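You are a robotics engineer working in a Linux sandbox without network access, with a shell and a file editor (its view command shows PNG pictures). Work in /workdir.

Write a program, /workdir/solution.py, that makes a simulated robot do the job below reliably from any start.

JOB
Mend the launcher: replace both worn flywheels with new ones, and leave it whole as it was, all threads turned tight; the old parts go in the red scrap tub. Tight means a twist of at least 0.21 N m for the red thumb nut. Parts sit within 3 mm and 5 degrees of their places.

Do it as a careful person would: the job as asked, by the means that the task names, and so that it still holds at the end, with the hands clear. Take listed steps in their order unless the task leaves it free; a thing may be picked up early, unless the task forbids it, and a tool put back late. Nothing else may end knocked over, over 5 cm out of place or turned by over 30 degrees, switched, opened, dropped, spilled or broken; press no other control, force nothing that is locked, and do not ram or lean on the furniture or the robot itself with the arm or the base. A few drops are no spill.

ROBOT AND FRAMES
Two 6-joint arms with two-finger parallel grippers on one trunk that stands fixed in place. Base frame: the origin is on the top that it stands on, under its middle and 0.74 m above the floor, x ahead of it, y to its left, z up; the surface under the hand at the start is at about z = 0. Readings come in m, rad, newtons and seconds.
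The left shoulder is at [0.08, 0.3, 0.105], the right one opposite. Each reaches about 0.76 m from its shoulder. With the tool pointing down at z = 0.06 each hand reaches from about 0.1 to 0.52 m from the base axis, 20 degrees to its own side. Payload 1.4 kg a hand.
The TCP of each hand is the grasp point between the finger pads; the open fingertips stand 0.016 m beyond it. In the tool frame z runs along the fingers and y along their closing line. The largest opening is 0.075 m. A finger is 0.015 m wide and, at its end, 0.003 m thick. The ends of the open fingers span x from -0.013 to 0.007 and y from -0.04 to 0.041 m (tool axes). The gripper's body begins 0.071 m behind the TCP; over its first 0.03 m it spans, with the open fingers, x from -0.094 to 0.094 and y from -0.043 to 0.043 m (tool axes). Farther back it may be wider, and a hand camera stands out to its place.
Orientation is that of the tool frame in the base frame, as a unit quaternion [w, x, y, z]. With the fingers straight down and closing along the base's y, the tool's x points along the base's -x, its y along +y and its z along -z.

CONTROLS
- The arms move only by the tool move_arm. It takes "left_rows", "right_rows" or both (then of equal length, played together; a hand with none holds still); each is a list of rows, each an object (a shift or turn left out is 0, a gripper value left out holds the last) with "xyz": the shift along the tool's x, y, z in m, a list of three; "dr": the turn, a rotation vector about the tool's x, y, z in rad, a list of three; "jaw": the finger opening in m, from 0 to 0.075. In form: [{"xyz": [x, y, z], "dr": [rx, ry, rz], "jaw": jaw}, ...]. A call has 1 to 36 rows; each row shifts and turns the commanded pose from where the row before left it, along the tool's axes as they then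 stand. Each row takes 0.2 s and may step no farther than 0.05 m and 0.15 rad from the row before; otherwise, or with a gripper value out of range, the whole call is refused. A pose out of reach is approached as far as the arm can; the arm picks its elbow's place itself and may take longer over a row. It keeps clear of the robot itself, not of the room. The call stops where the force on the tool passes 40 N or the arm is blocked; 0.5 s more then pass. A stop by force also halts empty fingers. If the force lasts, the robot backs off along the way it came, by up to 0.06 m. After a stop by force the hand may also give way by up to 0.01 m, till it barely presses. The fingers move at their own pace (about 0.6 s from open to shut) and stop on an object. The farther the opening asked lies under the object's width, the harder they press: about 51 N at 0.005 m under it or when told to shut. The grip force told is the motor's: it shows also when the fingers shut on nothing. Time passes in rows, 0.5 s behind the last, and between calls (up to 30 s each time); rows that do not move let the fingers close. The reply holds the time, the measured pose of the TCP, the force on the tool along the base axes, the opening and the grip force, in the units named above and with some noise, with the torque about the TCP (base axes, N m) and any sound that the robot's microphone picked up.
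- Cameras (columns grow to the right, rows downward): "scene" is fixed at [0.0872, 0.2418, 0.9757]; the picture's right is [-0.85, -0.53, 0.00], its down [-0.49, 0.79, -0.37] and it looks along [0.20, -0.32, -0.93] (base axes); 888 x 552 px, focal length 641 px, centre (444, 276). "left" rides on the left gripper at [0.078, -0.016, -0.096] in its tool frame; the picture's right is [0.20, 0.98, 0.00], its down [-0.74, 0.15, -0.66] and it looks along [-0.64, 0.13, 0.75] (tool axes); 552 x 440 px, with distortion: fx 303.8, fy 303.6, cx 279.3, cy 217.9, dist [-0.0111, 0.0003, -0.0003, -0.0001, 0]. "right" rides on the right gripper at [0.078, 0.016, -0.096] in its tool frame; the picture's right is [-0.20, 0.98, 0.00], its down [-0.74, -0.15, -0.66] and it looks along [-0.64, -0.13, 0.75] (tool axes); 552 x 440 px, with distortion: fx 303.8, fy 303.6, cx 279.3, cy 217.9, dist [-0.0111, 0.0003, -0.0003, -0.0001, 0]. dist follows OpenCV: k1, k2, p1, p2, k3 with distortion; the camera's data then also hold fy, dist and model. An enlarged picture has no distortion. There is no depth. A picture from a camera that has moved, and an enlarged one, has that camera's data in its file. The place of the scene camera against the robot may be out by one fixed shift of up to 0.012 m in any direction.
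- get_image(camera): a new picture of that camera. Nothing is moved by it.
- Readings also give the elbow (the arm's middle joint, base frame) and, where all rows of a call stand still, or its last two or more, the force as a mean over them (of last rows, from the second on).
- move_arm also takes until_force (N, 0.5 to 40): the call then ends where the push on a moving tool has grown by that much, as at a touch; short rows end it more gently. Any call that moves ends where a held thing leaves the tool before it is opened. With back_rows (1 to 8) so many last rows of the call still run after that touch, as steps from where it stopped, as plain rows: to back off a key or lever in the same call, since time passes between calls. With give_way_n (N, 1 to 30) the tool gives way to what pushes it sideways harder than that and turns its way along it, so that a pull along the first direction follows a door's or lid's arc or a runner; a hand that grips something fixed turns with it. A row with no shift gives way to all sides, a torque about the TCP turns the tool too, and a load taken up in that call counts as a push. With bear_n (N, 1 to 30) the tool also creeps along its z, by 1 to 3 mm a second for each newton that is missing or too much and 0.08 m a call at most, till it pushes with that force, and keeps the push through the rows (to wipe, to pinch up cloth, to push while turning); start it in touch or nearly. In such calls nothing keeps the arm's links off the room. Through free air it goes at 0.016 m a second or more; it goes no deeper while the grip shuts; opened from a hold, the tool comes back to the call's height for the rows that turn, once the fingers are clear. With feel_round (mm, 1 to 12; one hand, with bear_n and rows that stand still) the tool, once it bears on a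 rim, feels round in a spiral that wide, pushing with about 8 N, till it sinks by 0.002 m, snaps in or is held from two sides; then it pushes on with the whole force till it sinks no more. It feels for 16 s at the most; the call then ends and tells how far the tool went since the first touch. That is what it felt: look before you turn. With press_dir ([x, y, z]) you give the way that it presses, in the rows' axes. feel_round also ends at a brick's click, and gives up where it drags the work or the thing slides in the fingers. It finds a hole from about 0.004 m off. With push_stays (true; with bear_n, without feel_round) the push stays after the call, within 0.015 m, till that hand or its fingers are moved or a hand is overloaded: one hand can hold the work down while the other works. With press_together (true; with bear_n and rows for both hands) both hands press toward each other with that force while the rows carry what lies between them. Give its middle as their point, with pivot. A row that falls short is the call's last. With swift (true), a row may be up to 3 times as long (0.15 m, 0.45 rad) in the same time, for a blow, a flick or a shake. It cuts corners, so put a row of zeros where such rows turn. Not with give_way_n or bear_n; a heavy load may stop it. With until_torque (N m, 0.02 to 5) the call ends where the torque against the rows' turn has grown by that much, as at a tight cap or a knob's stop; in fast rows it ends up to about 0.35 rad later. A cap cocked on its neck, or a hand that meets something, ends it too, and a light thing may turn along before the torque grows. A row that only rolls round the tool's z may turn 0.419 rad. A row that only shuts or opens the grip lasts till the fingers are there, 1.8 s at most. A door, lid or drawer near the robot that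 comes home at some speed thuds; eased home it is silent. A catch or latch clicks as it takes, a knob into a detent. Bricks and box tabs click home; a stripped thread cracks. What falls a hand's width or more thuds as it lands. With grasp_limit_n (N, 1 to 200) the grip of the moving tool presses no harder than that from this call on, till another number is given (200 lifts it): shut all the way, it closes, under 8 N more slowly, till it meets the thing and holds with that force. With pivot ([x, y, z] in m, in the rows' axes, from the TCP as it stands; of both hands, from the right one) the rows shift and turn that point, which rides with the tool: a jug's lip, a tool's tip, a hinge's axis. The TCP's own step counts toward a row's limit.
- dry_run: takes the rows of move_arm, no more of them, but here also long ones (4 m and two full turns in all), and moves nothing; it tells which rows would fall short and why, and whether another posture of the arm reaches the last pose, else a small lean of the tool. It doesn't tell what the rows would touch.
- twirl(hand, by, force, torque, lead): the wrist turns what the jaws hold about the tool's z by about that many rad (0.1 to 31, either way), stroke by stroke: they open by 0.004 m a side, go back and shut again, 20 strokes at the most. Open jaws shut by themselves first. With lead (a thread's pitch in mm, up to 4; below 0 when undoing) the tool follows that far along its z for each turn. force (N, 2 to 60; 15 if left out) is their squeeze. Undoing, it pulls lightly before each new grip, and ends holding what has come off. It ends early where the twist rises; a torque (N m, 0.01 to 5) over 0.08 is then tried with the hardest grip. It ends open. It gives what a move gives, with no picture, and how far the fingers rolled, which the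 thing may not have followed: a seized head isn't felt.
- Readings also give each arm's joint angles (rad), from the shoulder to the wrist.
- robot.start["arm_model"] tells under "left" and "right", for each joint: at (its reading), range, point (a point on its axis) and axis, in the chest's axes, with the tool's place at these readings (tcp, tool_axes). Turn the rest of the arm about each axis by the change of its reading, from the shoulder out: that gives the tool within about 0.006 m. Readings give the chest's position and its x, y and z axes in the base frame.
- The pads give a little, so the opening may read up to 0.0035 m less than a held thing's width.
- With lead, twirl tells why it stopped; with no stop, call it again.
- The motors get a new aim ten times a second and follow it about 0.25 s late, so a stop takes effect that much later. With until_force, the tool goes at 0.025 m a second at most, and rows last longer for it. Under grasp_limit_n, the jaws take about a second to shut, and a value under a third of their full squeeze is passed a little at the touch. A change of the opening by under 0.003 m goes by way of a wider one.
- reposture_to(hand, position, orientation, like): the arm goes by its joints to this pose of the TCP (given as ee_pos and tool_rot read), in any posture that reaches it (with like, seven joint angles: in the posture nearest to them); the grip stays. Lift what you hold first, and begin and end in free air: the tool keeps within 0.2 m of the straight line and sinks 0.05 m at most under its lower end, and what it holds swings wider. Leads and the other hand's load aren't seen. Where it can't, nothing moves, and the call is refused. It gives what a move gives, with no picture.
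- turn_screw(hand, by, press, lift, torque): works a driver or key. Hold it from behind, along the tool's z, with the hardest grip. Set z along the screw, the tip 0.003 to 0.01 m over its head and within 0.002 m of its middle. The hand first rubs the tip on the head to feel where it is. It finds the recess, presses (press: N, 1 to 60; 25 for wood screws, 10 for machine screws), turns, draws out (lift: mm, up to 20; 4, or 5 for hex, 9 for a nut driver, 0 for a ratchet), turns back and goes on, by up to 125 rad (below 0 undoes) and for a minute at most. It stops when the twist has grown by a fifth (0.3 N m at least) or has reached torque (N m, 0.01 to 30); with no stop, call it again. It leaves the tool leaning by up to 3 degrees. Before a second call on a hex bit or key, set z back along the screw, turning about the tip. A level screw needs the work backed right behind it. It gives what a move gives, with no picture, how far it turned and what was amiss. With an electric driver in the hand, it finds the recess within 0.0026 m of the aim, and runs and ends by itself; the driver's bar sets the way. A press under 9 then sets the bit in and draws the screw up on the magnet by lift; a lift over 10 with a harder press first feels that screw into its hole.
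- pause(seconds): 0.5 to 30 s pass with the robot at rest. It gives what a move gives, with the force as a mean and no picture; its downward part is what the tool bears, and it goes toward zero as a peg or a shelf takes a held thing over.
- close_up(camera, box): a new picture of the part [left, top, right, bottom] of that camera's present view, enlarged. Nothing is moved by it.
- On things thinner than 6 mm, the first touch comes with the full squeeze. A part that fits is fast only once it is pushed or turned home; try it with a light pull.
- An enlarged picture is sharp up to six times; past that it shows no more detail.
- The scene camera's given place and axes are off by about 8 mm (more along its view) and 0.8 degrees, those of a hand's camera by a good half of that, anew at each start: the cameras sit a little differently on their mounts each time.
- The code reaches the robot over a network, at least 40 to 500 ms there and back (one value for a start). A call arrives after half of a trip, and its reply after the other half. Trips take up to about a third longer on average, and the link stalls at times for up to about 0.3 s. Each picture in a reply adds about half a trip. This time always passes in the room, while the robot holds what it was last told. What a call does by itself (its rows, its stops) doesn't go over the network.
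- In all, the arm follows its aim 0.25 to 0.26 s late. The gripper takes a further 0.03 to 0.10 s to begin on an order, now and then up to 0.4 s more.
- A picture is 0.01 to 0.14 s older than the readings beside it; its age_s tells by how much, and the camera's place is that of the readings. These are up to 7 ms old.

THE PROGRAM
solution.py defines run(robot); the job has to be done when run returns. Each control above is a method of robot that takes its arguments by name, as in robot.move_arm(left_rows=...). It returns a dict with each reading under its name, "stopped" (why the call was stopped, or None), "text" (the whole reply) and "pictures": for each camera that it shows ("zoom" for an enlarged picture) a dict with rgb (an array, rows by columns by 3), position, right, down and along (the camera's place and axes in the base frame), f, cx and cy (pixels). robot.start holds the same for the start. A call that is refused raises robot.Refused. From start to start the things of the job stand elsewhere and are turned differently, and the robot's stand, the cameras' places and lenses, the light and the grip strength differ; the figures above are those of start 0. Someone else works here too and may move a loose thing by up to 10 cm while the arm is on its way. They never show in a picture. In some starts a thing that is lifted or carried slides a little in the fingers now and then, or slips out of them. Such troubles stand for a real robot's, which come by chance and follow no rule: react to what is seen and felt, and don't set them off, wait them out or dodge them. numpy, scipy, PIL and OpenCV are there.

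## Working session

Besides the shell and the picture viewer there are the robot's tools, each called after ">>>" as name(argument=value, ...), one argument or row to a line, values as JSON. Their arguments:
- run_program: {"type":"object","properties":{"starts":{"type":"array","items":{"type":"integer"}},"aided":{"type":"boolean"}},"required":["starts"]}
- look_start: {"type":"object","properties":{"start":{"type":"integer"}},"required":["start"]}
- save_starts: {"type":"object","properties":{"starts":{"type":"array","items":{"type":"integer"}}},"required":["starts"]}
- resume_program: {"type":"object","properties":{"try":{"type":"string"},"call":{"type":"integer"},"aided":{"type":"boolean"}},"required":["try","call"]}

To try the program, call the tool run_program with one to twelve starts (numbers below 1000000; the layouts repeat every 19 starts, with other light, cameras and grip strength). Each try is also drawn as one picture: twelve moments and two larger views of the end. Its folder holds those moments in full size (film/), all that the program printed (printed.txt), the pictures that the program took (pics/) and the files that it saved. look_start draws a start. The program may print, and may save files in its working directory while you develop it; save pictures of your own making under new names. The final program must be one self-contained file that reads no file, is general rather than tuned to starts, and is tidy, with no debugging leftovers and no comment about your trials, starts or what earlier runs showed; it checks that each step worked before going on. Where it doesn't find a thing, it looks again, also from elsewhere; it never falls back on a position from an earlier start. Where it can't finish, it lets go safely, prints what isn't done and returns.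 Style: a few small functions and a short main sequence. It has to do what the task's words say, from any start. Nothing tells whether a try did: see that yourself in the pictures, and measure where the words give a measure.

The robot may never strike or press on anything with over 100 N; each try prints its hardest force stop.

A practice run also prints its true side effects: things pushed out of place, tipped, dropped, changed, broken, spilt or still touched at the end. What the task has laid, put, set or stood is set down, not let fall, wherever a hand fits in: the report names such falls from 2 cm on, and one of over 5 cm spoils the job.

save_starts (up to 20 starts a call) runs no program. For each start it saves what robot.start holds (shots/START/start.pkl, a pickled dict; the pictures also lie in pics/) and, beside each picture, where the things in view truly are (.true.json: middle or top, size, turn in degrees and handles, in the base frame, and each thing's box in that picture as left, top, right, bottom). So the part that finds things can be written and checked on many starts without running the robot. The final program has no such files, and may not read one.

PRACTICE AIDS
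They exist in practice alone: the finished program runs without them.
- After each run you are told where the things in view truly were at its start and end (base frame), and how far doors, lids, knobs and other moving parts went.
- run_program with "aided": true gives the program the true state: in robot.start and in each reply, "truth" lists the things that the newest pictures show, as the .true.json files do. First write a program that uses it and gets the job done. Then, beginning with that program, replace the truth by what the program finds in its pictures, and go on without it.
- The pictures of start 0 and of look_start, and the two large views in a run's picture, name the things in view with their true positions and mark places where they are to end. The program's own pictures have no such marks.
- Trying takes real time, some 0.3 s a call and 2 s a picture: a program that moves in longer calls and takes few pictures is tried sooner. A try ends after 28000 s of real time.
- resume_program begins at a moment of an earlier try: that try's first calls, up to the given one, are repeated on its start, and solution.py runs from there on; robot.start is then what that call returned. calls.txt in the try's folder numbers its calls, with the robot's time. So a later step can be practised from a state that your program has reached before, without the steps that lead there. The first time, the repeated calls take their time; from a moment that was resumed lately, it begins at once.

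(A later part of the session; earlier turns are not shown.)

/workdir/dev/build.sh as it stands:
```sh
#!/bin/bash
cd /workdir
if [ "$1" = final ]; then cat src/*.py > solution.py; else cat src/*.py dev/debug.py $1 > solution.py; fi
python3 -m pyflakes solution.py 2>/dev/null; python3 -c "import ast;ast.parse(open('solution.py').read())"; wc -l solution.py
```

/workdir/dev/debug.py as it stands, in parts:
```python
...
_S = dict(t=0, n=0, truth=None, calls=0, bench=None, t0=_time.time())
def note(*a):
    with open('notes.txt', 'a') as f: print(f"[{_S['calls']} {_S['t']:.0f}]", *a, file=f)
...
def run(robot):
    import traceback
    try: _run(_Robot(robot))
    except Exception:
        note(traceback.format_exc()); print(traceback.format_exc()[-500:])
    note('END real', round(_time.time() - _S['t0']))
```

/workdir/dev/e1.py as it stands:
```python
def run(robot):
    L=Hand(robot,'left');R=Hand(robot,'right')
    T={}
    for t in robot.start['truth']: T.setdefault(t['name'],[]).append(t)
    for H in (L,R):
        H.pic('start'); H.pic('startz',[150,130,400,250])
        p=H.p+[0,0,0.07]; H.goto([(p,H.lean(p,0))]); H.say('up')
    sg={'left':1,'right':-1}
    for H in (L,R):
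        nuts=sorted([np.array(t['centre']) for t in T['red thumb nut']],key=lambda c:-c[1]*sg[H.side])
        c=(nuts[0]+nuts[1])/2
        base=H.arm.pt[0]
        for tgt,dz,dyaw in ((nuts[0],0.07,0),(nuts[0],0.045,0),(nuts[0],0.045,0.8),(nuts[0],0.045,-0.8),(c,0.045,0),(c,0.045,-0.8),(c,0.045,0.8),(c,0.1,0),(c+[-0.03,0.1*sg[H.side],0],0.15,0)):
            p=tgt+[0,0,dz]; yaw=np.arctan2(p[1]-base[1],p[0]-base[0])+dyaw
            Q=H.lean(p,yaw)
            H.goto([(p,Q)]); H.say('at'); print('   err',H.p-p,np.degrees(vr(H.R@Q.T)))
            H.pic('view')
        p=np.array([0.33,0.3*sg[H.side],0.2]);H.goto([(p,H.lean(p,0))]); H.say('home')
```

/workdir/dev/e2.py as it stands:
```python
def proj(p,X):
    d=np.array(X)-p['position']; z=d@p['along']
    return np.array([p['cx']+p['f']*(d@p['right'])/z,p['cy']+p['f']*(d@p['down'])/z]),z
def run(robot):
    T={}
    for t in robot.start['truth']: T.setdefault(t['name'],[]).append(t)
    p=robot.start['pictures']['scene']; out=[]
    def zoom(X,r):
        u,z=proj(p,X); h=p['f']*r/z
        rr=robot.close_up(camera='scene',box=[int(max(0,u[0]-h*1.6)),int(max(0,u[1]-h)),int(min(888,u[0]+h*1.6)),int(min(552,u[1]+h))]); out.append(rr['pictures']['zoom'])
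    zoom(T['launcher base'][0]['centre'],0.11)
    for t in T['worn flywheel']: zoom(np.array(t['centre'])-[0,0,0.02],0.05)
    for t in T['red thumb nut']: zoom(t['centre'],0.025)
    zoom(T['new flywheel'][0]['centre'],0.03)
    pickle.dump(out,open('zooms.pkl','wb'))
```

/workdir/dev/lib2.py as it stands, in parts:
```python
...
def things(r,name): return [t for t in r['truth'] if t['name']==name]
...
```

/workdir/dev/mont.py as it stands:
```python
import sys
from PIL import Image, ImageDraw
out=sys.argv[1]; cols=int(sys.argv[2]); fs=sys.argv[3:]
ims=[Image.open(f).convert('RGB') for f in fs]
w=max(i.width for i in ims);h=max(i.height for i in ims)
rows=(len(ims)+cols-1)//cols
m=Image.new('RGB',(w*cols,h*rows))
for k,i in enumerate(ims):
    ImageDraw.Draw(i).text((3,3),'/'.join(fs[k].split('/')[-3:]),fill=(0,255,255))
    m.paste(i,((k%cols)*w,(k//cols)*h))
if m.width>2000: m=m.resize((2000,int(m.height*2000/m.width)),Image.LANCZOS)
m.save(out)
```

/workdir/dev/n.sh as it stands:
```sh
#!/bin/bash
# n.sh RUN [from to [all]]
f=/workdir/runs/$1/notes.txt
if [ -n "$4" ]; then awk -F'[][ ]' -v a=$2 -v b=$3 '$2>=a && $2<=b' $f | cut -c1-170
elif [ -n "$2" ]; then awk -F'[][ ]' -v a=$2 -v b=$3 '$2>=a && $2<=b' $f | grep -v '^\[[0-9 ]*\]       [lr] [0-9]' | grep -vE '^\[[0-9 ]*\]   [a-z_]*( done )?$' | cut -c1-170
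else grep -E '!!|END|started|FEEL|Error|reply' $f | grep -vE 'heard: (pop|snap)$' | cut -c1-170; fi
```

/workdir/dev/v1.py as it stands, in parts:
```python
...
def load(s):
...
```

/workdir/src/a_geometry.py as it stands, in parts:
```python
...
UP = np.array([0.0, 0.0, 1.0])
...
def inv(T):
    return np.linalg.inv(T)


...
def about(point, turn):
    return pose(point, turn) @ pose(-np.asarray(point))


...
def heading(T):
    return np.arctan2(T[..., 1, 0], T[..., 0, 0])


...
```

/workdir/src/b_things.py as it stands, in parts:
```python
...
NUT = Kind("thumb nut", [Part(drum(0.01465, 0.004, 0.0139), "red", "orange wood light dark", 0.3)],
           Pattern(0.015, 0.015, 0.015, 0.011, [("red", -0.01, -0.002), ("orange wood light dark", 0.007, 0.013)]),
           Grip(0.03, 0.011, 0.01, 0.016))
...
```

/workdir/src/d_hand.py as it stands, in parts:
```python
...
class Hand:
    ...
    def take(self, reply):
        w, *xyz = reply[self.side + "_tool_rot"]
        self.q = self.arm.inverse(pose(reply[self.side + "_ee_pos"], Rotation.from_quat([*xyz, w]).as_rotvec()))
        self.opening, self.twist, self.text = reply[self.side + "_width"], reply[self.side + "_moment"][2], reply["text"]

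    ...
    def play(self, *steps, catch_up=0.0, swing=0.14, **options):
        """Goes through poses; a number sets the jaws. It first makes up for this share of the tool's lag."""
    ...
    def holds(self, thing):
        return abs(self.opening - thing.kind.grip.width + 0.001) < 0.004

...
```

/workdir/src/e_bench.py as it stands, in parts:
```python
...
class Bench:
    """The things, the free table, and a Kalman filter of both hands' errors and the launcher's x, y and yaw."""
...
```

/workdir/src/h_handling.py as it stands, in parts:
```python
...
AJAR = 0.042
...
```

```bash
cd /workdir; cat exp/e1.py exp/e2.py; ls runs; tail -30 runs/022_start0/calls.txt | cut -c1-250
```

```text
def _run(robot):
    bench = Bench(robot); hand = bench.hands[0]
    place = pose([0.42, 0.214, 0.17]); hold = holds(NUT)[6]
    def rep(tag, T):
        L = _S['last']
        note('X', tag, 'miss', (hand.miss(T)[:3]*1000).round(1), np.degrees(hand.miss(T)[3:]).round(1), 'f', L['left_contact_force'], 'q', L['left_joint angles'])
    for mode in ('swift', 'plain'):
        way = tools(hand, NUT, hold, place, np.linspace(-1, 1, 12))
        travel(bench, hand, way[0]); hand.settle(way[0], 0.001)
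        for k in range(12):
            opt = dict(swing=0.44, swift=True) if mode == 'swift' else {}
            hand.play(*way[1:], **opt); rep(f'{mode} hi', way[-1])
            hand.play(*way[::-1][1:], **opt); rep(f'{mode} lo', way[0])
    T = pointing_down([0.30, -0.152, 0.2], -1.1, 0.3)
    travel(bench, hand, T); rep('far', T)
    z = 0
    for dz in (-10, -10, 10, 10, -30, -4, -4, 30, -3, -3, -3, -3, 3, 3, 3, 3):
        z += dz; G = raised(T, z / 1000)
        hand.play(G); rep(f'dz {dz}', G)
        for _ in range(2):
            hand.take(robot.pause(seconds=1.0)); rep('   pause', G)
def _run(robot):
    bench = Bench(robot); hand = bench.hands[0]
    place = pose([0.42, 0.214, 0.17]); hold = holds(NUT)[6]
    def rep(tag, T):
        note('X', tag, *(hand.miss(T)[:3]*1000).round(2), *np.degrees(hand.miss(T)[3:]).round(2))
    way = tools(hand, NUT, hold, place, np.linspace(-1, 1, 12))
    travel(bench, hand, way[0]); hand.settle(way[0], 0.001)
    for k in range(10):
        hand.play(*way[1:], swing=0.44, swift=True); rep('hi 0', way[-1])
        hand.play(*way[::-1][1:], swing=0.44, swift=True); rep('lo 0', way[0])
    for r in (0.25, 0.35, 0.43, 0.5):
        T = hand.station(r, 0.0, 0.155, 0, 0.3 if r < 0.4 else 0.5 if r < 0.45 else 0.75)
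        travel(bench, hand, T); note('slack', hand.slack(T), hand.slack(raised(T, 0.025)))
        def P(x, y, z): return pose(np.array([x, y, z]) / 1000) @ T
        prof = dict(
            cur=[P(0,0,8), P(0,0,4), T],
            slow=[P(0,0,25), P(0,0,8), P(0,0,4), T, T, T],
            fast=[P(0,0,25), T, T, T],
            side=[P(0,8,25), P(0,4,12), P(0,2,6), P(0,1,3), T, T, T],
            anneal=[P(8,8,20), P(-6,-6,12), P(4,4,8), P(-3,-3,5), P(2,2,3), P(-1,-1,1), T, T, T],
        )
        for name, steps in prof.items():
            for k in range(7):
                hand.play(*steps); rep(f'{name} {r}', T)
002_start0
003_start0
003_start15
003_start4
003_start5
004_start16
004_start6
005_start0
005_start10
005_start15
005_start7
006_start0
007_start0
008_start0
009_start0
010_start0
011_start0
012_start0
013_start0
014_start0
015_start0
016_start0
017_start0
018_start1
018_start12
018_start17
018_start18
018_start2
018_start3
018_start8
018_start9
019_start0
019_start1
020_start1
021_start1
021_start2
022_start0
022_start1
022_start2
482 1063.0 s pause
483 1066.9 s move_arm
484 1071.3 s move_arm
485 1072.5 s pause
486 1073.6 s pause
487 1077.5 s move_arm
488 1081.9 s move_arm
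489 1083.1 s pause
490 1084.2 s pause
491 1086.9 s move_arm
492 1090.1 s move_arm
493 1091.2 s pause
494 1092.3 s pause
495 1095.1 s move_arm
496 1098.3 s move_arm
497 1099.5 s pause
498 1100.6 s pause
499 1103.2 s move_arm
500 1106.5 s move_arm
501 1107.6 s pause
502 1108.7 s pause
503 1111.4 s move_arm
504 1114.5 s move_arm
505 1115.7 s pause
506 1116.8 s pause
507 1118.2 s move_arm
508 1119.7 s move_arm
509 1122.6 s move_arm
510 1122.8 s get_image
511 1126.8 s move_arm
```

```bash
cd /workdir; ls shots shots/0; cat >> dev/debug.py <<'EOF'
def _restore(robot, run, n, start=None):
    """Bench as it was before step n of a run."""
    s0 = _pk.load(open(f'/workdir/shots/{start if start is not None else int(run.split("start")[1]) % 19}/start.pkl', 'rb'))
    now = dict(robot.start); robot.start = s0
    bench = Bench(robot); st = _pk.load(open(f'/workdir/runs/{run}/state_{n:02d}.pkl', 'rb'))
    bench.state[:], bench.doubt, bench.bare = st['state'], st['doubt'], st['bare']
    for h, (m, w) in zip(bench.hands, st['hands']): h.mount, h.wood = m, w
    for t, (p, s, l, o) in zip(bench.things, st['things']): t.place, t.seat, t.lost, t.on = p, s, l, (bench.things[o] if o else None)
    r = robot.pause(seconds=0.5)
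    for h in bench.hands: h.take(r)
    return bench
EOF
cat > exp/e3.py <<'EOF'
def _run(robot):
    bench = _restore(robot, '022_start0', 9); hand = bench.hands[1]; nut = bench.nuts[0]
    T0 = hand.tool; hold = holds(NUT)[4]
    c = (T0 @ inv(hold))[:3, 3]
    def at(deg): return about(c, np.radians(deg) * UP) @ T0
    def rep(tag):
        a = hand.twist; L = _S['last']; h = np.degrees(heading(hand.tool @ inv(T0)))
        hand.take(robot.pause(seconds=1.0)); b = hand.twist
        note('X', tag, 'roll %.1f' % h, 'twist', a, b, 'g', L['right_grip_force'], [(t['yaw'], t['centre'][2]) for t in _S['truth'] if 'nut' in t['name'] and t['centre'][2] > 0.1])
    hand.play(AJAR); hand.play(at(30), at(60), at(90)); hand.play(0, grasp_limit_n=200); rep('grip')
    for d in range(86, -12, -4):
        hand.play(at(d)); rep(d)
    for d in range(-8, 80, 4):
        hand.play(at(d)); rep(d)
    hand.play(AJAR)
EOF
dev/build.sh exp/e3.py; sed -n 364,368p runs/022_start0/calls.txt
```

```text
shots:
0
1
10
11
12
13
14
15
16
17
18
2
3
4
5
6
7
8
9

shots/0:
pics
start.pkl
1426 solution.py
364 793.8 s move_arm
365 794.9 s pause
366 796.0 s pause
367 797.9 s move_arm
368 800.3 s move_arm
```

>>> resume_program(
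  try="022_start0",
  call=366,
  aided=true,
)

```text
start 0: the program ran to its end; ended at 922 s after 100 calls; force stops 0; side effects: none; picture: runs/023_start0/film.png
truly, at the start (base frame, m): launcher base middle [0.213, 0.09, 0.062], turned -98.0 degrees; wheel guard middle [0.213, 0.09, 0.104], turned -98.0 degrees; new flywheel middle [0.403, -0.105, 0.01], turned -115.0 degrees; new flywheel middle [0.414, 0.004, 0.01], turned -38.0 degrees; red thumb nut middle [0.228, 0.199, 0.115], turned -98.0 degrees; red thumb nut middle [0.198, -0.019, 0.115], turned -98.0 degrees; worn flywheel middle [0.22, 0.14, 0.069], turned -98.0 degrees; worn flywheel middle [0.206, 0.039, 0.069], turned -98.0 degrees; red scrap tub top [0.332, -0.245, 0.004], turned -90.0 degrees; scrap tub middle [0.332, -0.245, 0.018], turned -90.0 degrees; drum gear middle [0.422, -0.405, 0.018], turned -79.0 degrees; double gear middle [0.337, -0.415, 0.01], turned -73.0 degrees; steel axle middle [0.252, -0.42, 0.035], turned -90.0 degrees; double gear middle [0.412, -0.495, 0.01], turned -56.0 degrees; crank pinion middle [0.332, -0.5, 0.028], turned -90.0 degrees; axle block middle [0.252, -0.465, 0.011], turned -90.0 degrees
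truly, at the end (base frame, m): launcher base middle [0.213, 0.09, 0.062], turned -98.0 degrees; wheel guard middle [0.213, 0.091, 0.104], turned -98.0 degrees; new flywheel middle [0.206, 0.039, 0.069], turned 94.0 degrees; new flywheel middle [0.22, 0.14, 0.069], turned 43.0 degrees; red thumb nut middle [0.22, 0.298, 0.007], turned -51.0 degrees; red thumb nut middle [0.198, -0.019, 0.115], turned -18.0 degrees; worn flywheel middle [0.362, -0.244, 0.014], turned 145.0 degrees; worn flywheel middle [0.298, -0.245, 0.014], turned -94.0 degrees; red scrap tub top [0.332, -0.245, 0.004], turned -90.0 degrees; scrap tub middle [0.332, -0.245, 0.018], turned -90.0 degrees; steel axle middle [0.252, -0.42, 0.035], turned -90.0 degrees; launcher leaflet middle [0.63, -0.108, 0.133], turned -89.0 degrees; double gear middle [0.337, -0.415, 0.01], turned -73.0 degrees; steel axle middle [0.252, -0.45, 0.035], turned -90.0 degrees
```

```bash
cd /workdir; grep -E ' X |reply|Error' runs/023_start0/notes.txt | cut -c1-140
```

```text
[5 804] X grip roll 89.0 twist 0.01 0.02 g 51.2 [(-16.0, 0.115)]
[7 806] X 86 roll 85.6 twist 0.08 0.1 g 51.7 [(-19.0, 0.115)]
[9 809] X 82 roll 81.7 twist 0.1 0.06 g 50.9 [(-23.0, 0.115)]
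[11 811] X 78 roll 78.1 twist 0.04 0.05 g 51.3 [(-27.0, 0.115)]
[13 814] X 74 roll 74.0 twist 0.08 0.05 g 51.2 [(-31.0, 0.115)]
[15 816] X 70 roll 70.1 twist 0.05 0.06 g 51.4 [(-35.0, 0.115)]
[17 819] X 66 roll 66.1 twist 0.1 0.08 g 51.4 [(-38.0, 0.115)]
[19 821] X 62 roll 62.7 twist 0.17 0.13 g 51.3 [(-42.0, 0.115)]
[21 824] X 58 roll 58.6 twist 0.14 0.13 g 51.4 [(-46.0, 0.115)]
[23 826] X 54 roll 54.8 twist 0.18 0.14 g 50.2 [(-50.0, 0.115)]
[25 829] X 50 roll 50.9 twist 0.22 0.2 g 51.1 [(-53.0, 0.115)]
[27 831] X 46 roll 47.5 twist 0.3 0.21 g 50.4 [(-57.0, 0.115)]
[29 834] X 42 roll 44.0 twist 0.3 0.24 g 50.9 [(-60.0, 0.115)]
[31 836] X 38 roll 40.1 twist 0.32 0.28 g 51.1 [(-64.0, 0.115)]
[33 839] X 34 roll 36.1 twist 0.34 0.36 g 50.5 [(-68.0, 0.115)]
[35 841] X 30 roll 32.9 twist 0.53 0.39 g 51.2 [(-71.0, 0.115)]
[37 844] X 26 roll 29.1 twist 0.6 0.5 g 50.7 [(-75.0, 0.115)]
[39 846] X 22 roll 25.5 twist 0.64 0.54 g 51.0 [(-78.0, 0.115)]
[41 849] X 18 roll 21.9 twist 0.66 0.56 g 51.1 [(-80.0, 0.115)]
[43 851] X 14 roll 16.9 twist 0.61 0.39 g 50.8 [(-81.0, 0.115)]
[45 854] X 10 roll 12.7 twist 0.49 0.4 g 51.5 [(-81.0, 0.115)]
[47 856] X 6 roll 9.0 twist 0.69 0.48 g 50.3 [(-82.0, 0.115)]
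[49 859] X 2 roll 6.4 twist 0.74 0.63 g 50.7 [(-83.0, 0.115)]
[51 861] X -2 roll 3.0 twist 0.77 0.68 g 51.1 [(-86.0, 0.115)]
[53 864] X -6 roll -0.6 twist 0.86 0.78 g 51.4 [(-89.0, 0.115)]
[55 866] X -10 roll -4.6 twist 1.02 0.79 g 50.8 [(-92.0, 0.115)]
[57 869] X -8 roll -5.2 twist 0.43 0.48 g 51.3 [(-93.0, 0.115)]
[59 871] X -4 roll -5.1 twist -0.1 -0.09 g 50.6 [(-93.0, 0.115)]
[61 874] X 0 roll -3.4 twist -0.41 -0.35 g 51.1 [(-92.0, 0.115)]
[63 876] X 4 roll -0.2 twist -0.49 -0.39 g 51.1 [(-92.0, 0.115)]
[65 879] X 8 roll 2.4 twist -0.73 -0.56 g 51.2 [(-90.0, 0.115)]
[67 881] X 12 roll 6.8 twist -0.73 -0.56 g 51.0 [(-86.0, 0.115)]
[69 884] X 16 roll 10.7 twist -0.67 -0.5 g 51.1 [(-82.0, 0.115)]
[71 886] X 20 roll 15.1 twist -0.63 -0.43 g 50.6 [(-77.0, 0.115)]
[73 889] X 24 roll 19.6 twist -0.49 -0.38 g 50.6 [(-73.0, 0.115)]
[75 891] X 28 roll 24.0 twist -0.41 -0.31 g 50.5 [(-69.0, 0.115)]
[77 894] X 32 roll 28.4 twist -0.34 -0.28 g 51.3 [(-65.0, 0.115)]
[79 896] X 36 roll 32.8 twist -0.31 -0.21 g 51.2 [(-60.0, 0.115)]
[81 898] X 40 roll 37.1 twist -0.22 -0.18 g 51.1 [(-56.0, 0.115)]
[83 901] X 44 roll 41.7 twist -0.07 -0.15 g 50.8 [(-52.0, 0.115)]
[85 904] X 48 roll 45.9 twist -0.14 -0.11 g 51.1 [(-47.0, 0.115)]
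[87 906] X 52 roll 50.2 twist -0.1 -0.09 g 51.0 [(-43.0, 0.115)]
[89 908] X 56 roll 54.0 twist -0.1 -0.1 g 51.2 [(-39.0, 0.115)]
[91 911] X 60 roll 58.4 twist -0.08 -0.09 g 51.3 [(-35.0, 0.115)]
[93 914] X 64 roll 62.3 twist -0.06 -0.06 g 51.2 [(-31.0, 0.115)]
[95 916] X 68 roll 66.5 twist -0.1 -0.07 g 51.2 [(-27.0, 0.115)]
[97 918] X 72 roll 70.3 twist -0.06 -0.08 g 51.1 [(-23.0, 0.115)]
[99 921] X 76 roll 74.6 twist -0.05 -0.02 g 51.5 [(-18.0, 0.115)]
```

```bash
cd /workdir; dev/n.sh 022_start1 195 290 | head -60; ls runs/022_start1/fit_02[0-2]*
```

```text
[199 527]     locate launcher r199 71/72,71/72,70/71 sd=0.5 at [407.78 105.51   1.46] yaw 81.6 d=[-0.33  2.54  2.29] e=[-1.51  1.76 -1.48] [-0.11 -0.35  0.02]
[199 527]     off_seat worn flywheel 96/127,16/129,16/133 -1.3
[204 534]       reply None heard: pop
[204 534]   pick done <worn  398 57 129 y-98 t1> <worn  412 158 69 y-98 t0>
[206 539]     load worn flywheel 102/112 shift [0.3  0.05 1.88] turn [ 0.07 -0.86 -0.01]
[206 539]     locate scrap tub r206 66/138,69/138 sd=1.2 at [ 333.61 -149.2    -1.7 ] yaw 0.3 d=[ 1.35  1.13 -1.48]
[212 547]     locate worn flywheel r212 116/127,118/127 sd=0.5 at [ 301.01 -149.57    2.28] yaw 1.1 d=[ 0.4  -0.2   0.44]
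[212 547]   let_go done <worn  298 -146 14 y173 t0>
[212 547] MOVE 5 scrap worn flywheel  real 713
[212 547]   plan worn flywheel at [415.07 155.7   60.7 ] left tilt 0.5 relay False
[216 556]     locate launcher l216 30/58 sd=None at [407.78 105.51   1.46] yaw 81.6 d=[0.12 0.81 1.46] e=[-0.87  0.26 -1.45] [-0.09 -0.26  0.04]
[218 558]     locate launcher l218 34/42 sd=None at [407.78 105.51   1.46] yaw 81.6 d=[0.12 0.81 1.46] e=[-0.82  0.17 -1.65] [-0.09 -0.26  0.04]
[220 560]     locate launcher l220 57/57,57/57 sd=None at [407.78 105.51   1.46] yaw 81.6 d=[0.12 0.81 1.46] e=[-0.76  0.09 -1.4 ] [-0.08 -0.26  0.06]
[222 563]     locate launcher l222 18/40 sd=None at [407.78 105.51   1.46] yaw 81.6 d=[0.12 0.81 1.46] e=[-0.85  0.22 -1.6 ] [-0.09 -0.26  0.04]
[224 565]     locate launcher l224 44/44,44/44 sd=None at [407.78 105.51   1.46] yaw 81.6 d=[0.12 0.81 1.46] e=[-0.6   0.04 -1.35] [-0.08 -0.26  0.06]
[224 565] !! Trying again: the launcher is not where it was.
[267 624]     locate launcher l238 92/94,92/94,83/93 sd=0.9 at [406.15 103.67  -0.41] yaw 81.4 d=[-1.82 -0.37 -0.48] e=[ 4.62 -2.85  0.32] [-0.   -0.05 -1.42]
[267 624]   plan worn flywheel at [413.91 154.29  58.4 ] left tilt 0.5 relay False
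[270 638]     locate launcher l270 54/54 sd=None at [406.15 103.67  -0.41] yaw 81.4 d=[-0.32 -0.1  -0.41] e=[0.19 0.43 0.56] [-0.04  0.22 -0.19]
[272 640]     locate launcher l272 33/45 sd=None at [406.15 103.67  -0.41] yaw 81.4 d=[-0.32 -0.1  -0.41] e=[0.15 0.55 0.71] [-0.04  0.22 -0.19]
[274 642]     locate launcher l274 55/55,55/55 sd=None at [406.15 103.67  -0.41] yaw 81.4 d=[-0.32 -0.1  -0.41] e=[-0.1   0.48  0.62] [-0.04  0.2  -0.2 ]
[276 645]     locate launcher l276 25/49 sd=None at [406.15 103.67  -0.41] yaw 81.4 d=[-0.32 -0.1  -0.41] e=[0.37 0.44 0.54] [-0.04  0.22 -0.19]
[278 647]     locate launcher l278 43/43,43/43 sd=None at [406.15 103.67  -0.41] yaw 81.4 d=[-0.32 -0.1  -0.41] e=[-0.05  0.34  0.45] [-0.05  0.2  -0.21]
[278 647] !! Trying again: the launcher is not where it was.
runs/022_start1/fit_0206_held.jpg
runs/022_start1/fit_0206_scrap.jpg
runs/022_start1/fit_0212_worn.jpg
runs/022_start1/fit_0216_launcher_no.jpg
runs/022_start1/fit_0218_launcher_no.jpg
runs/022_start1/fit_0220_launcher_no.jpg
runs/022_start1/fit_0222_launcher_no.jpg
runs/022_start1/fit_0224_launcher_no.jpg
```

```bash
cd /workdir; dev/n.sh 022_start2 205 255 all | cut -c1-160
```

```text
[205 493]       r 16 at [ 184.1 -458.2  186.6] miss [0.3 1.6 3.4] [-0.2 -0.1  0.1] f [ 0.7  1.  -1.4] m -0.06 w 75.0 g 0.0
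[205 493]   pick
[206 494]       l 1 at [185.1 458.7 189.6] miss [0. 0. 0.] [0. 0. 0.] f [-0.1 -0.1  0.5] m -0.02 w 75.0 g 0.0
[207 501]       l 17 at [208.3 226.   71.8] miss [-0.8 -0.3 -2.5] [ 0.3  0.1 -0.4] f [ 0.  -0.2  0.7] m 0.04 w 75.0 g 0.0
[208 501]     locate new flywheel l208 120/120,120/120 sd=0.4 at [208.19 225.5   -2.88] yaw 5.8 d=[ 0.62 -0.18 -2.26]
[209 503]       l 1 at [207.9 226.1  70.9] miss [0. 0. 0.] [0. 0. 0.] f [-0.6 -0.3 -0.2] m 0.02 w 70.0 g 0.0
[210 504]       l 5 at [207.5 225.9  39.9] miss [ 0.7 -0.4 -0.8] [0.1 0.1 0. ] f [0.6 0.3 1.5] m 0.02 w 70.0 g 0.1
[211 506]       l 5 at [208.8 224.3  17. ] miss [-0.6  1.2  0.2] [0.1 0.1 0. ] f [-0.2  0.1  1.1] m 0.03 w 70.0 g 0.0
[212 508]       l 5 at [207.9 225.4  15.9] miss [0.3 0.1 1.2] [-0.1  0.   0.2] f [-0.7  1.2  0.5] m 0.0 w 70.0 g 0.2
[213 510]       l 1 at [207.8 225.9  15.2] miss [0. 0. 0.] [0. 0. 0.] f [ 0.4 -0.4  1.2] m 0.02 w 50.5 g 51.6
[214 511]       l 2 at [206.8 226.7  48.8] miss [ 1.3 -1.2  5.3] [-0.3 -0.5  0.3] f [-2.5  2.6 -3.1] m -0.02 w 50.5 g 51.1
[214 511]   pick done <new f 222 220 43 y49 t0>
[214 511]   mount
[214 511]   slide_on
[215 517]       l 27 at [241.6 -26.9 135.8] miss [ 0.2 -1.6 -0.8] [-0.1 -0.   0.4] f [ 2.2 -2.2  0.9] m -0.03 w 50.5 g 51.1
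[216 517]     load new flywheel 122/123 shift [-0.82 -0.05 -2.03] turn [-0.06 -0.    0.01]
[216 517]     locate launcher l216 81/82,81/82,81/83 sd=1.4 at [277.11   1.99   1.96] yaw 46.8 d=[ 0.51 -6.54  2.76] e=[ 2.95 -4.37 -3.17] [0.24 0.43 0.32]
[217 519]       l 2 at [262.1  -8.9 158.1] miss [2.  0.6 6.9] [-0.8 -0.2  0. ] f [-2.5  3.3 -4.2] m 0.06 w 50.5 g 50.9
[218 519]     load new flywheel 122/123 shift [ 0.04  0.01 -0.04] turn [-0.05  0.01  0.01]
[218 519]     locate launcher l218 52/53,62/83,51/52 sd=2.2 at [277.29   3.26   1.36] yaw 46.9 d=[-0.19 -0.11  1.73] e=[-0.06  0.04 -1.76] [ 0.01  0.1  -0.04]
[219 521]       l 3 at [290.8 -77.9 155.6] miss [-2.  -2.6 -0.6] [-0.1  0.5  0.2] f [-4.   6.8 -4.1] m 0.03 w 50.5 g 51.3
[220 521]     load new flywheel 120/123 shift [0.   0.05 0.03] turn [-0.11  0.05  0.01]
[220 521]     locate launcher l220 94/95,94/95,94/95 sd=0.5 at [278.51   1.66   0.64] yaw 46.9 d=[ 1.13 -1.42  1.  ] e=[-0.2  -1.97 -0.85] [-0.03  0.15  0.04]
[221 524]       l 3 at [242.9 -36.3 140.3] miss [0.3 0.4 0.4] [-0.3 -0.5 -0. ] f [ 4.5 -5.2  1.8] m -0.05 w 50.5 g 51.4
[222 525]       l 5 at [242.6 -35.6 114.1] miss [ 0.5 -0.3  1.6] [-0.3 -0.2 -0. ] f [ 1.1 -2.1 -0.1] m -0.02 w 50.5 g 51.0
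[223 527]       l 5 at [242.8 -35.6 115.4] miss [ 0.3 -0.4  0.3] [ 0.2  0.  -0. ] f [ 0.7 -2.   0. ] m 0.03 w 50.5 g 50.7
[224 529]       l 5 at [243.1 -35.2 109.7] miss [  0.   -0.8 -10. ] [ 0.9  0.5 -0.2] f [-1.8  3.7  1.9] m 0.03 w 50.5 g 51.2
[224 529]     started False -1.6
[225 530]       l 1 at [243.5 -35.3 114.6] miss [-0.4 -0.7 -4.9] [ 0.9  0.6 -0. ] f [-2.3  3.8 -3.2] m 0.03 w 50.5 g 50.7
[226 547]       reply None the left tool went since the first touch: [0.0003, -0.0013, -0.0001]
[226 547]     FEEL [243.19 -39.01 109.21]
[227 548]       l 2 at [243.  -39.3 108.6] miss [ 0.2  0.2 -8.9] [ 0.9  0.5 -0. ] f [ 2.1  1.2 16.7] m -0.07 w 50.5 g 51.3
[227 548]     started False -2.6
[228 549]       l 1 at [242.9 -44.8 110.3] miss [ 0.3  5.8 21.4] [-0.5  0.1  0. ] f [-1.8  4.5 -2.1] m -0.09 w 50.5 g 50.7
[229 551]       l 5 at [244.6 -46.5 115.6] miss [-1.5 10.5 16.1] [ 0.3  0.9 -0.1] f [ 0.  -1.2  1.1] m -0.01 w 50.5 g 50.7
[230 551]     load new flywheel 119/123 shift [ 0.04 -0.04 -0.07] turn [ 0.07 -0.04  0.01]
[230 551]     locate launcher l230 106/107,106/107,106/107 sd=0.5 at [278.53   2.62   0.92] yaw 47.1 d=[0.51 0.11 1.14] e=[-0.88 -0.39 -1.31] [ 0.    0.19 -0.12
[231 554]       l 5 at [245.  -38.7 110.5] miss [-1.7  3.6  5.4] [-0.7  0.1 -0.3] f [ 2.7 -2.6  3.3] m 0.0 w 50.5 g 50.8
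[232 556]       l 5 at [244.6 -35.2 111.2] miss [-1.3  0.1  4.7] [-0.2 -0.2  0.1] f [ 0.6 -1.4 -0.2] m 0.0 w 50.5 g 51.1
[233 557]       l 5 at [243.2 -34.9 114.1] miss [ 0.1 -0.2  1.9] [-0.1 -0.1  0.2] f [ 1.3 -2.1  0.4] m 0.0 w 50.5 g 51.3
[234 559]       l 5 at [244.  -35.5 116.7] miss [-0.7  0.4 -0.7] [ 0.1 -0.   0.1] f [ 0.4 -1.3 -0.2] m -0.01 w 50.5 g 51.2
[235 561]       l 5 at [242.8 -34.4 114.3] miss [ 0.5 -0.7  1.7] [-0.1 -0.1  0.2] f [ 0.1 -1.4  0.7] m -0.02 w 50.5 g 50.7
[236 563]       l 5 at [242.9 -34.3 116.8] miss [ 0.4 -0.7 -0.8] [-0.1  0.  -0.1] f [ 1.8 -1.7  0.2] m 0.0 w 50.5 g 51.0
[237 564]       l 5 at [242.3 -34.4 108.2] miss [ 1.  -0.7 -8.3] [ 0.2  0.2 -0.2] f [ 1.9 -0.7  4.8] m 0.01 w 50.5 g 50.5
[237 564]     started False -3.6
[238 565]       l 1 at [242.8 -35.1 111.6] miss [ 0.5 -0.  -1.6] [ 0.3  0.2 -0.2] f [ 0.4 -0.3 -1.7] m -0.04 w 50.5 g 50.6
[239 583]       reply None the left tool went since the first touch: [0.0002, -0.0013, -0.0001]
[239 583]     FEEL [242.99 -38.56 108.9 ]
[240 584]       l 2 at [242.7 -38.6 108.4] miss [ 0.3  0.  -8.5] [ 0.8  0.5 -0.1] f [ 1.2  2.8 15.3] m 0.01 w 50.4 g 50.8
[240 584]     started False -3.1
[241 585]       l 1 at [241.8 -46.  111.3] miss [ 1.2  7.5 20.7] [-0.1  0.2  0.2] f [-1.2  3.4 -2.3] m -0.06 w 50.4 g 51.1
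[242 587]       l 5 at [242.5 -45.5 117.9] miss [ 0.8 10.5 14.1] [ 0.8  0.4 -0.1] f [ 2.8 -3.7  1.9] m -0.05 w 50.4 g 51.4
[243 587]     load new flywheel 120/123 shift [ 0.   -0.01 -0.02] turn [ 0.05 -0.03 -0.01]
[243 587]     locate launcher l243 110/112,110/112,110/112 sd=0.5 at [278.8    2.71   1.59] yaw 47.0 d=[0.17 0.   1.89] e=[-0.61 -0.1  -2.15] [0.01 0.24 0.03]
[244 589]       l 5 at [243.8 -38.8 110. ] miss [-0.2  3.8  6.6] [-0.1 -0.1 -0.3] f [ 0.2 -2.1  1.3] m 0.03 w 50.4 g 51.3
[245 591]       l 5 at [244.9 -34.4 111.9] miss [-1.3 -0.5  4.7] [-0.3 -0.2 -0.3] f [ 1.  -0.8  0.7] m 0.05 w 50.4 g 50.2
[246 593]       l 5 at [244.9 -35.4 116.2] miss [-1.3  0.5  0.4] [-0.1 -0.   0.1] f [ 0.8 -2.9 -0.1] m -0.01 w 50.4 g 50.9
[247 594]       l 5 at [243.9 -34.7 115.8] miss [-0.3 -0.2  0.8] [-0.1 -0.   0.2] f [ 1.1 -1.5 -0.3] m -0.01 w 50.4 g 50.5
[248 596]       l 5 at [242.6 -33.7 101.9] miss [ 1.  -1.2 -1.3] [ 0.  -0.1  0.2] f [-0.5 -2.4 -0.1] m -0.01 w 50.4 g 50.5
[248 596]     started True -10.7
[248 596]   slide_on done <new f 254 -39 95 y169 t1>
[249 597]       l 1 at [241.9 -34.1  93.8] miss [ 1.7 -0.8 -3.2] [ 0.  -0.1  0.3] f [ 0.9 -0.7  2.5] m 0.01 w 50.4 g 50.5
[250 598]       l 1 at [241.4 -34.3  84.6] miss [ 2.2 -0.6 -4. ] [ 0.  -0.1  0.3] f [-1.9  3.5 -0.3] m 0.02 w 50.4 g 50.8
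[251 599]       reply None heard: snap
[251 599]       l 1 at [242.7 -33.6  76.2] miss [ 1.  -1.4 -4.5] [ 0.1 -0.1  0.1] f [ 1.5 -2.6  2.6] m 0.16 w 50.4 g 50.8
[251 599]   let_go
[252 600]       l 2 at [241.9 -33.6  76.3] miss [ 1.7 -1.4 -0.1] [ 0.  -0.1  0.2] f [-0.2  1.7 -0.3] m -0.02 w 61.4 g 0.0
[253 602]       l 3 at [244.9 -35.3 118.1] miss [-1.3  0.3 -2. ] [0.4 0.2 0.2] f [-0.9  0.1 -0.1] m -0.03 w 75.0 g 0.0
[254 603]       l 3 at [244.1 -35.  133.5] miss [-0.5  0.1  0.2] [ 0.3 -0.1  0.3] f [ 2.9 -3.   1.9] m -0.03 w 75.0 g 0.0
[255 603]     locate launcher l255 235/237,235/237,235/237 sd=0.4 at [278.05   2.76   0.61] yaw 47.0 d=[-0.81 -0.56  0.75] e=[ 0.47  1.42 -1.  ] [0.53 0.22 0.07
[255 603]     off_seat new flywheel 118/120,118/120,118/120 -1.2
[255 603]   let_go done <new f 253 -39 69 y169 t0>
[255 603]   mount done 
[255 603] MOVE 7 fit_on new flywheel  real 785
[255 603]   plan new flywheel at [319.96 230.13  -0.61] left tilt 0.0 relay False
[255 603]   pick
```

```bash
cd /workdir; python3 dev/mont.py /tmp/a.png 3 runs/022_start1/fit_0199_launcher.jpg runs/022_start1/fit_02{16,18,20,22,24}_launcher_no.jpg runs/022_start2/fit_02{16,18,20}_launcher.jpg
```

```text
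(no output)
```

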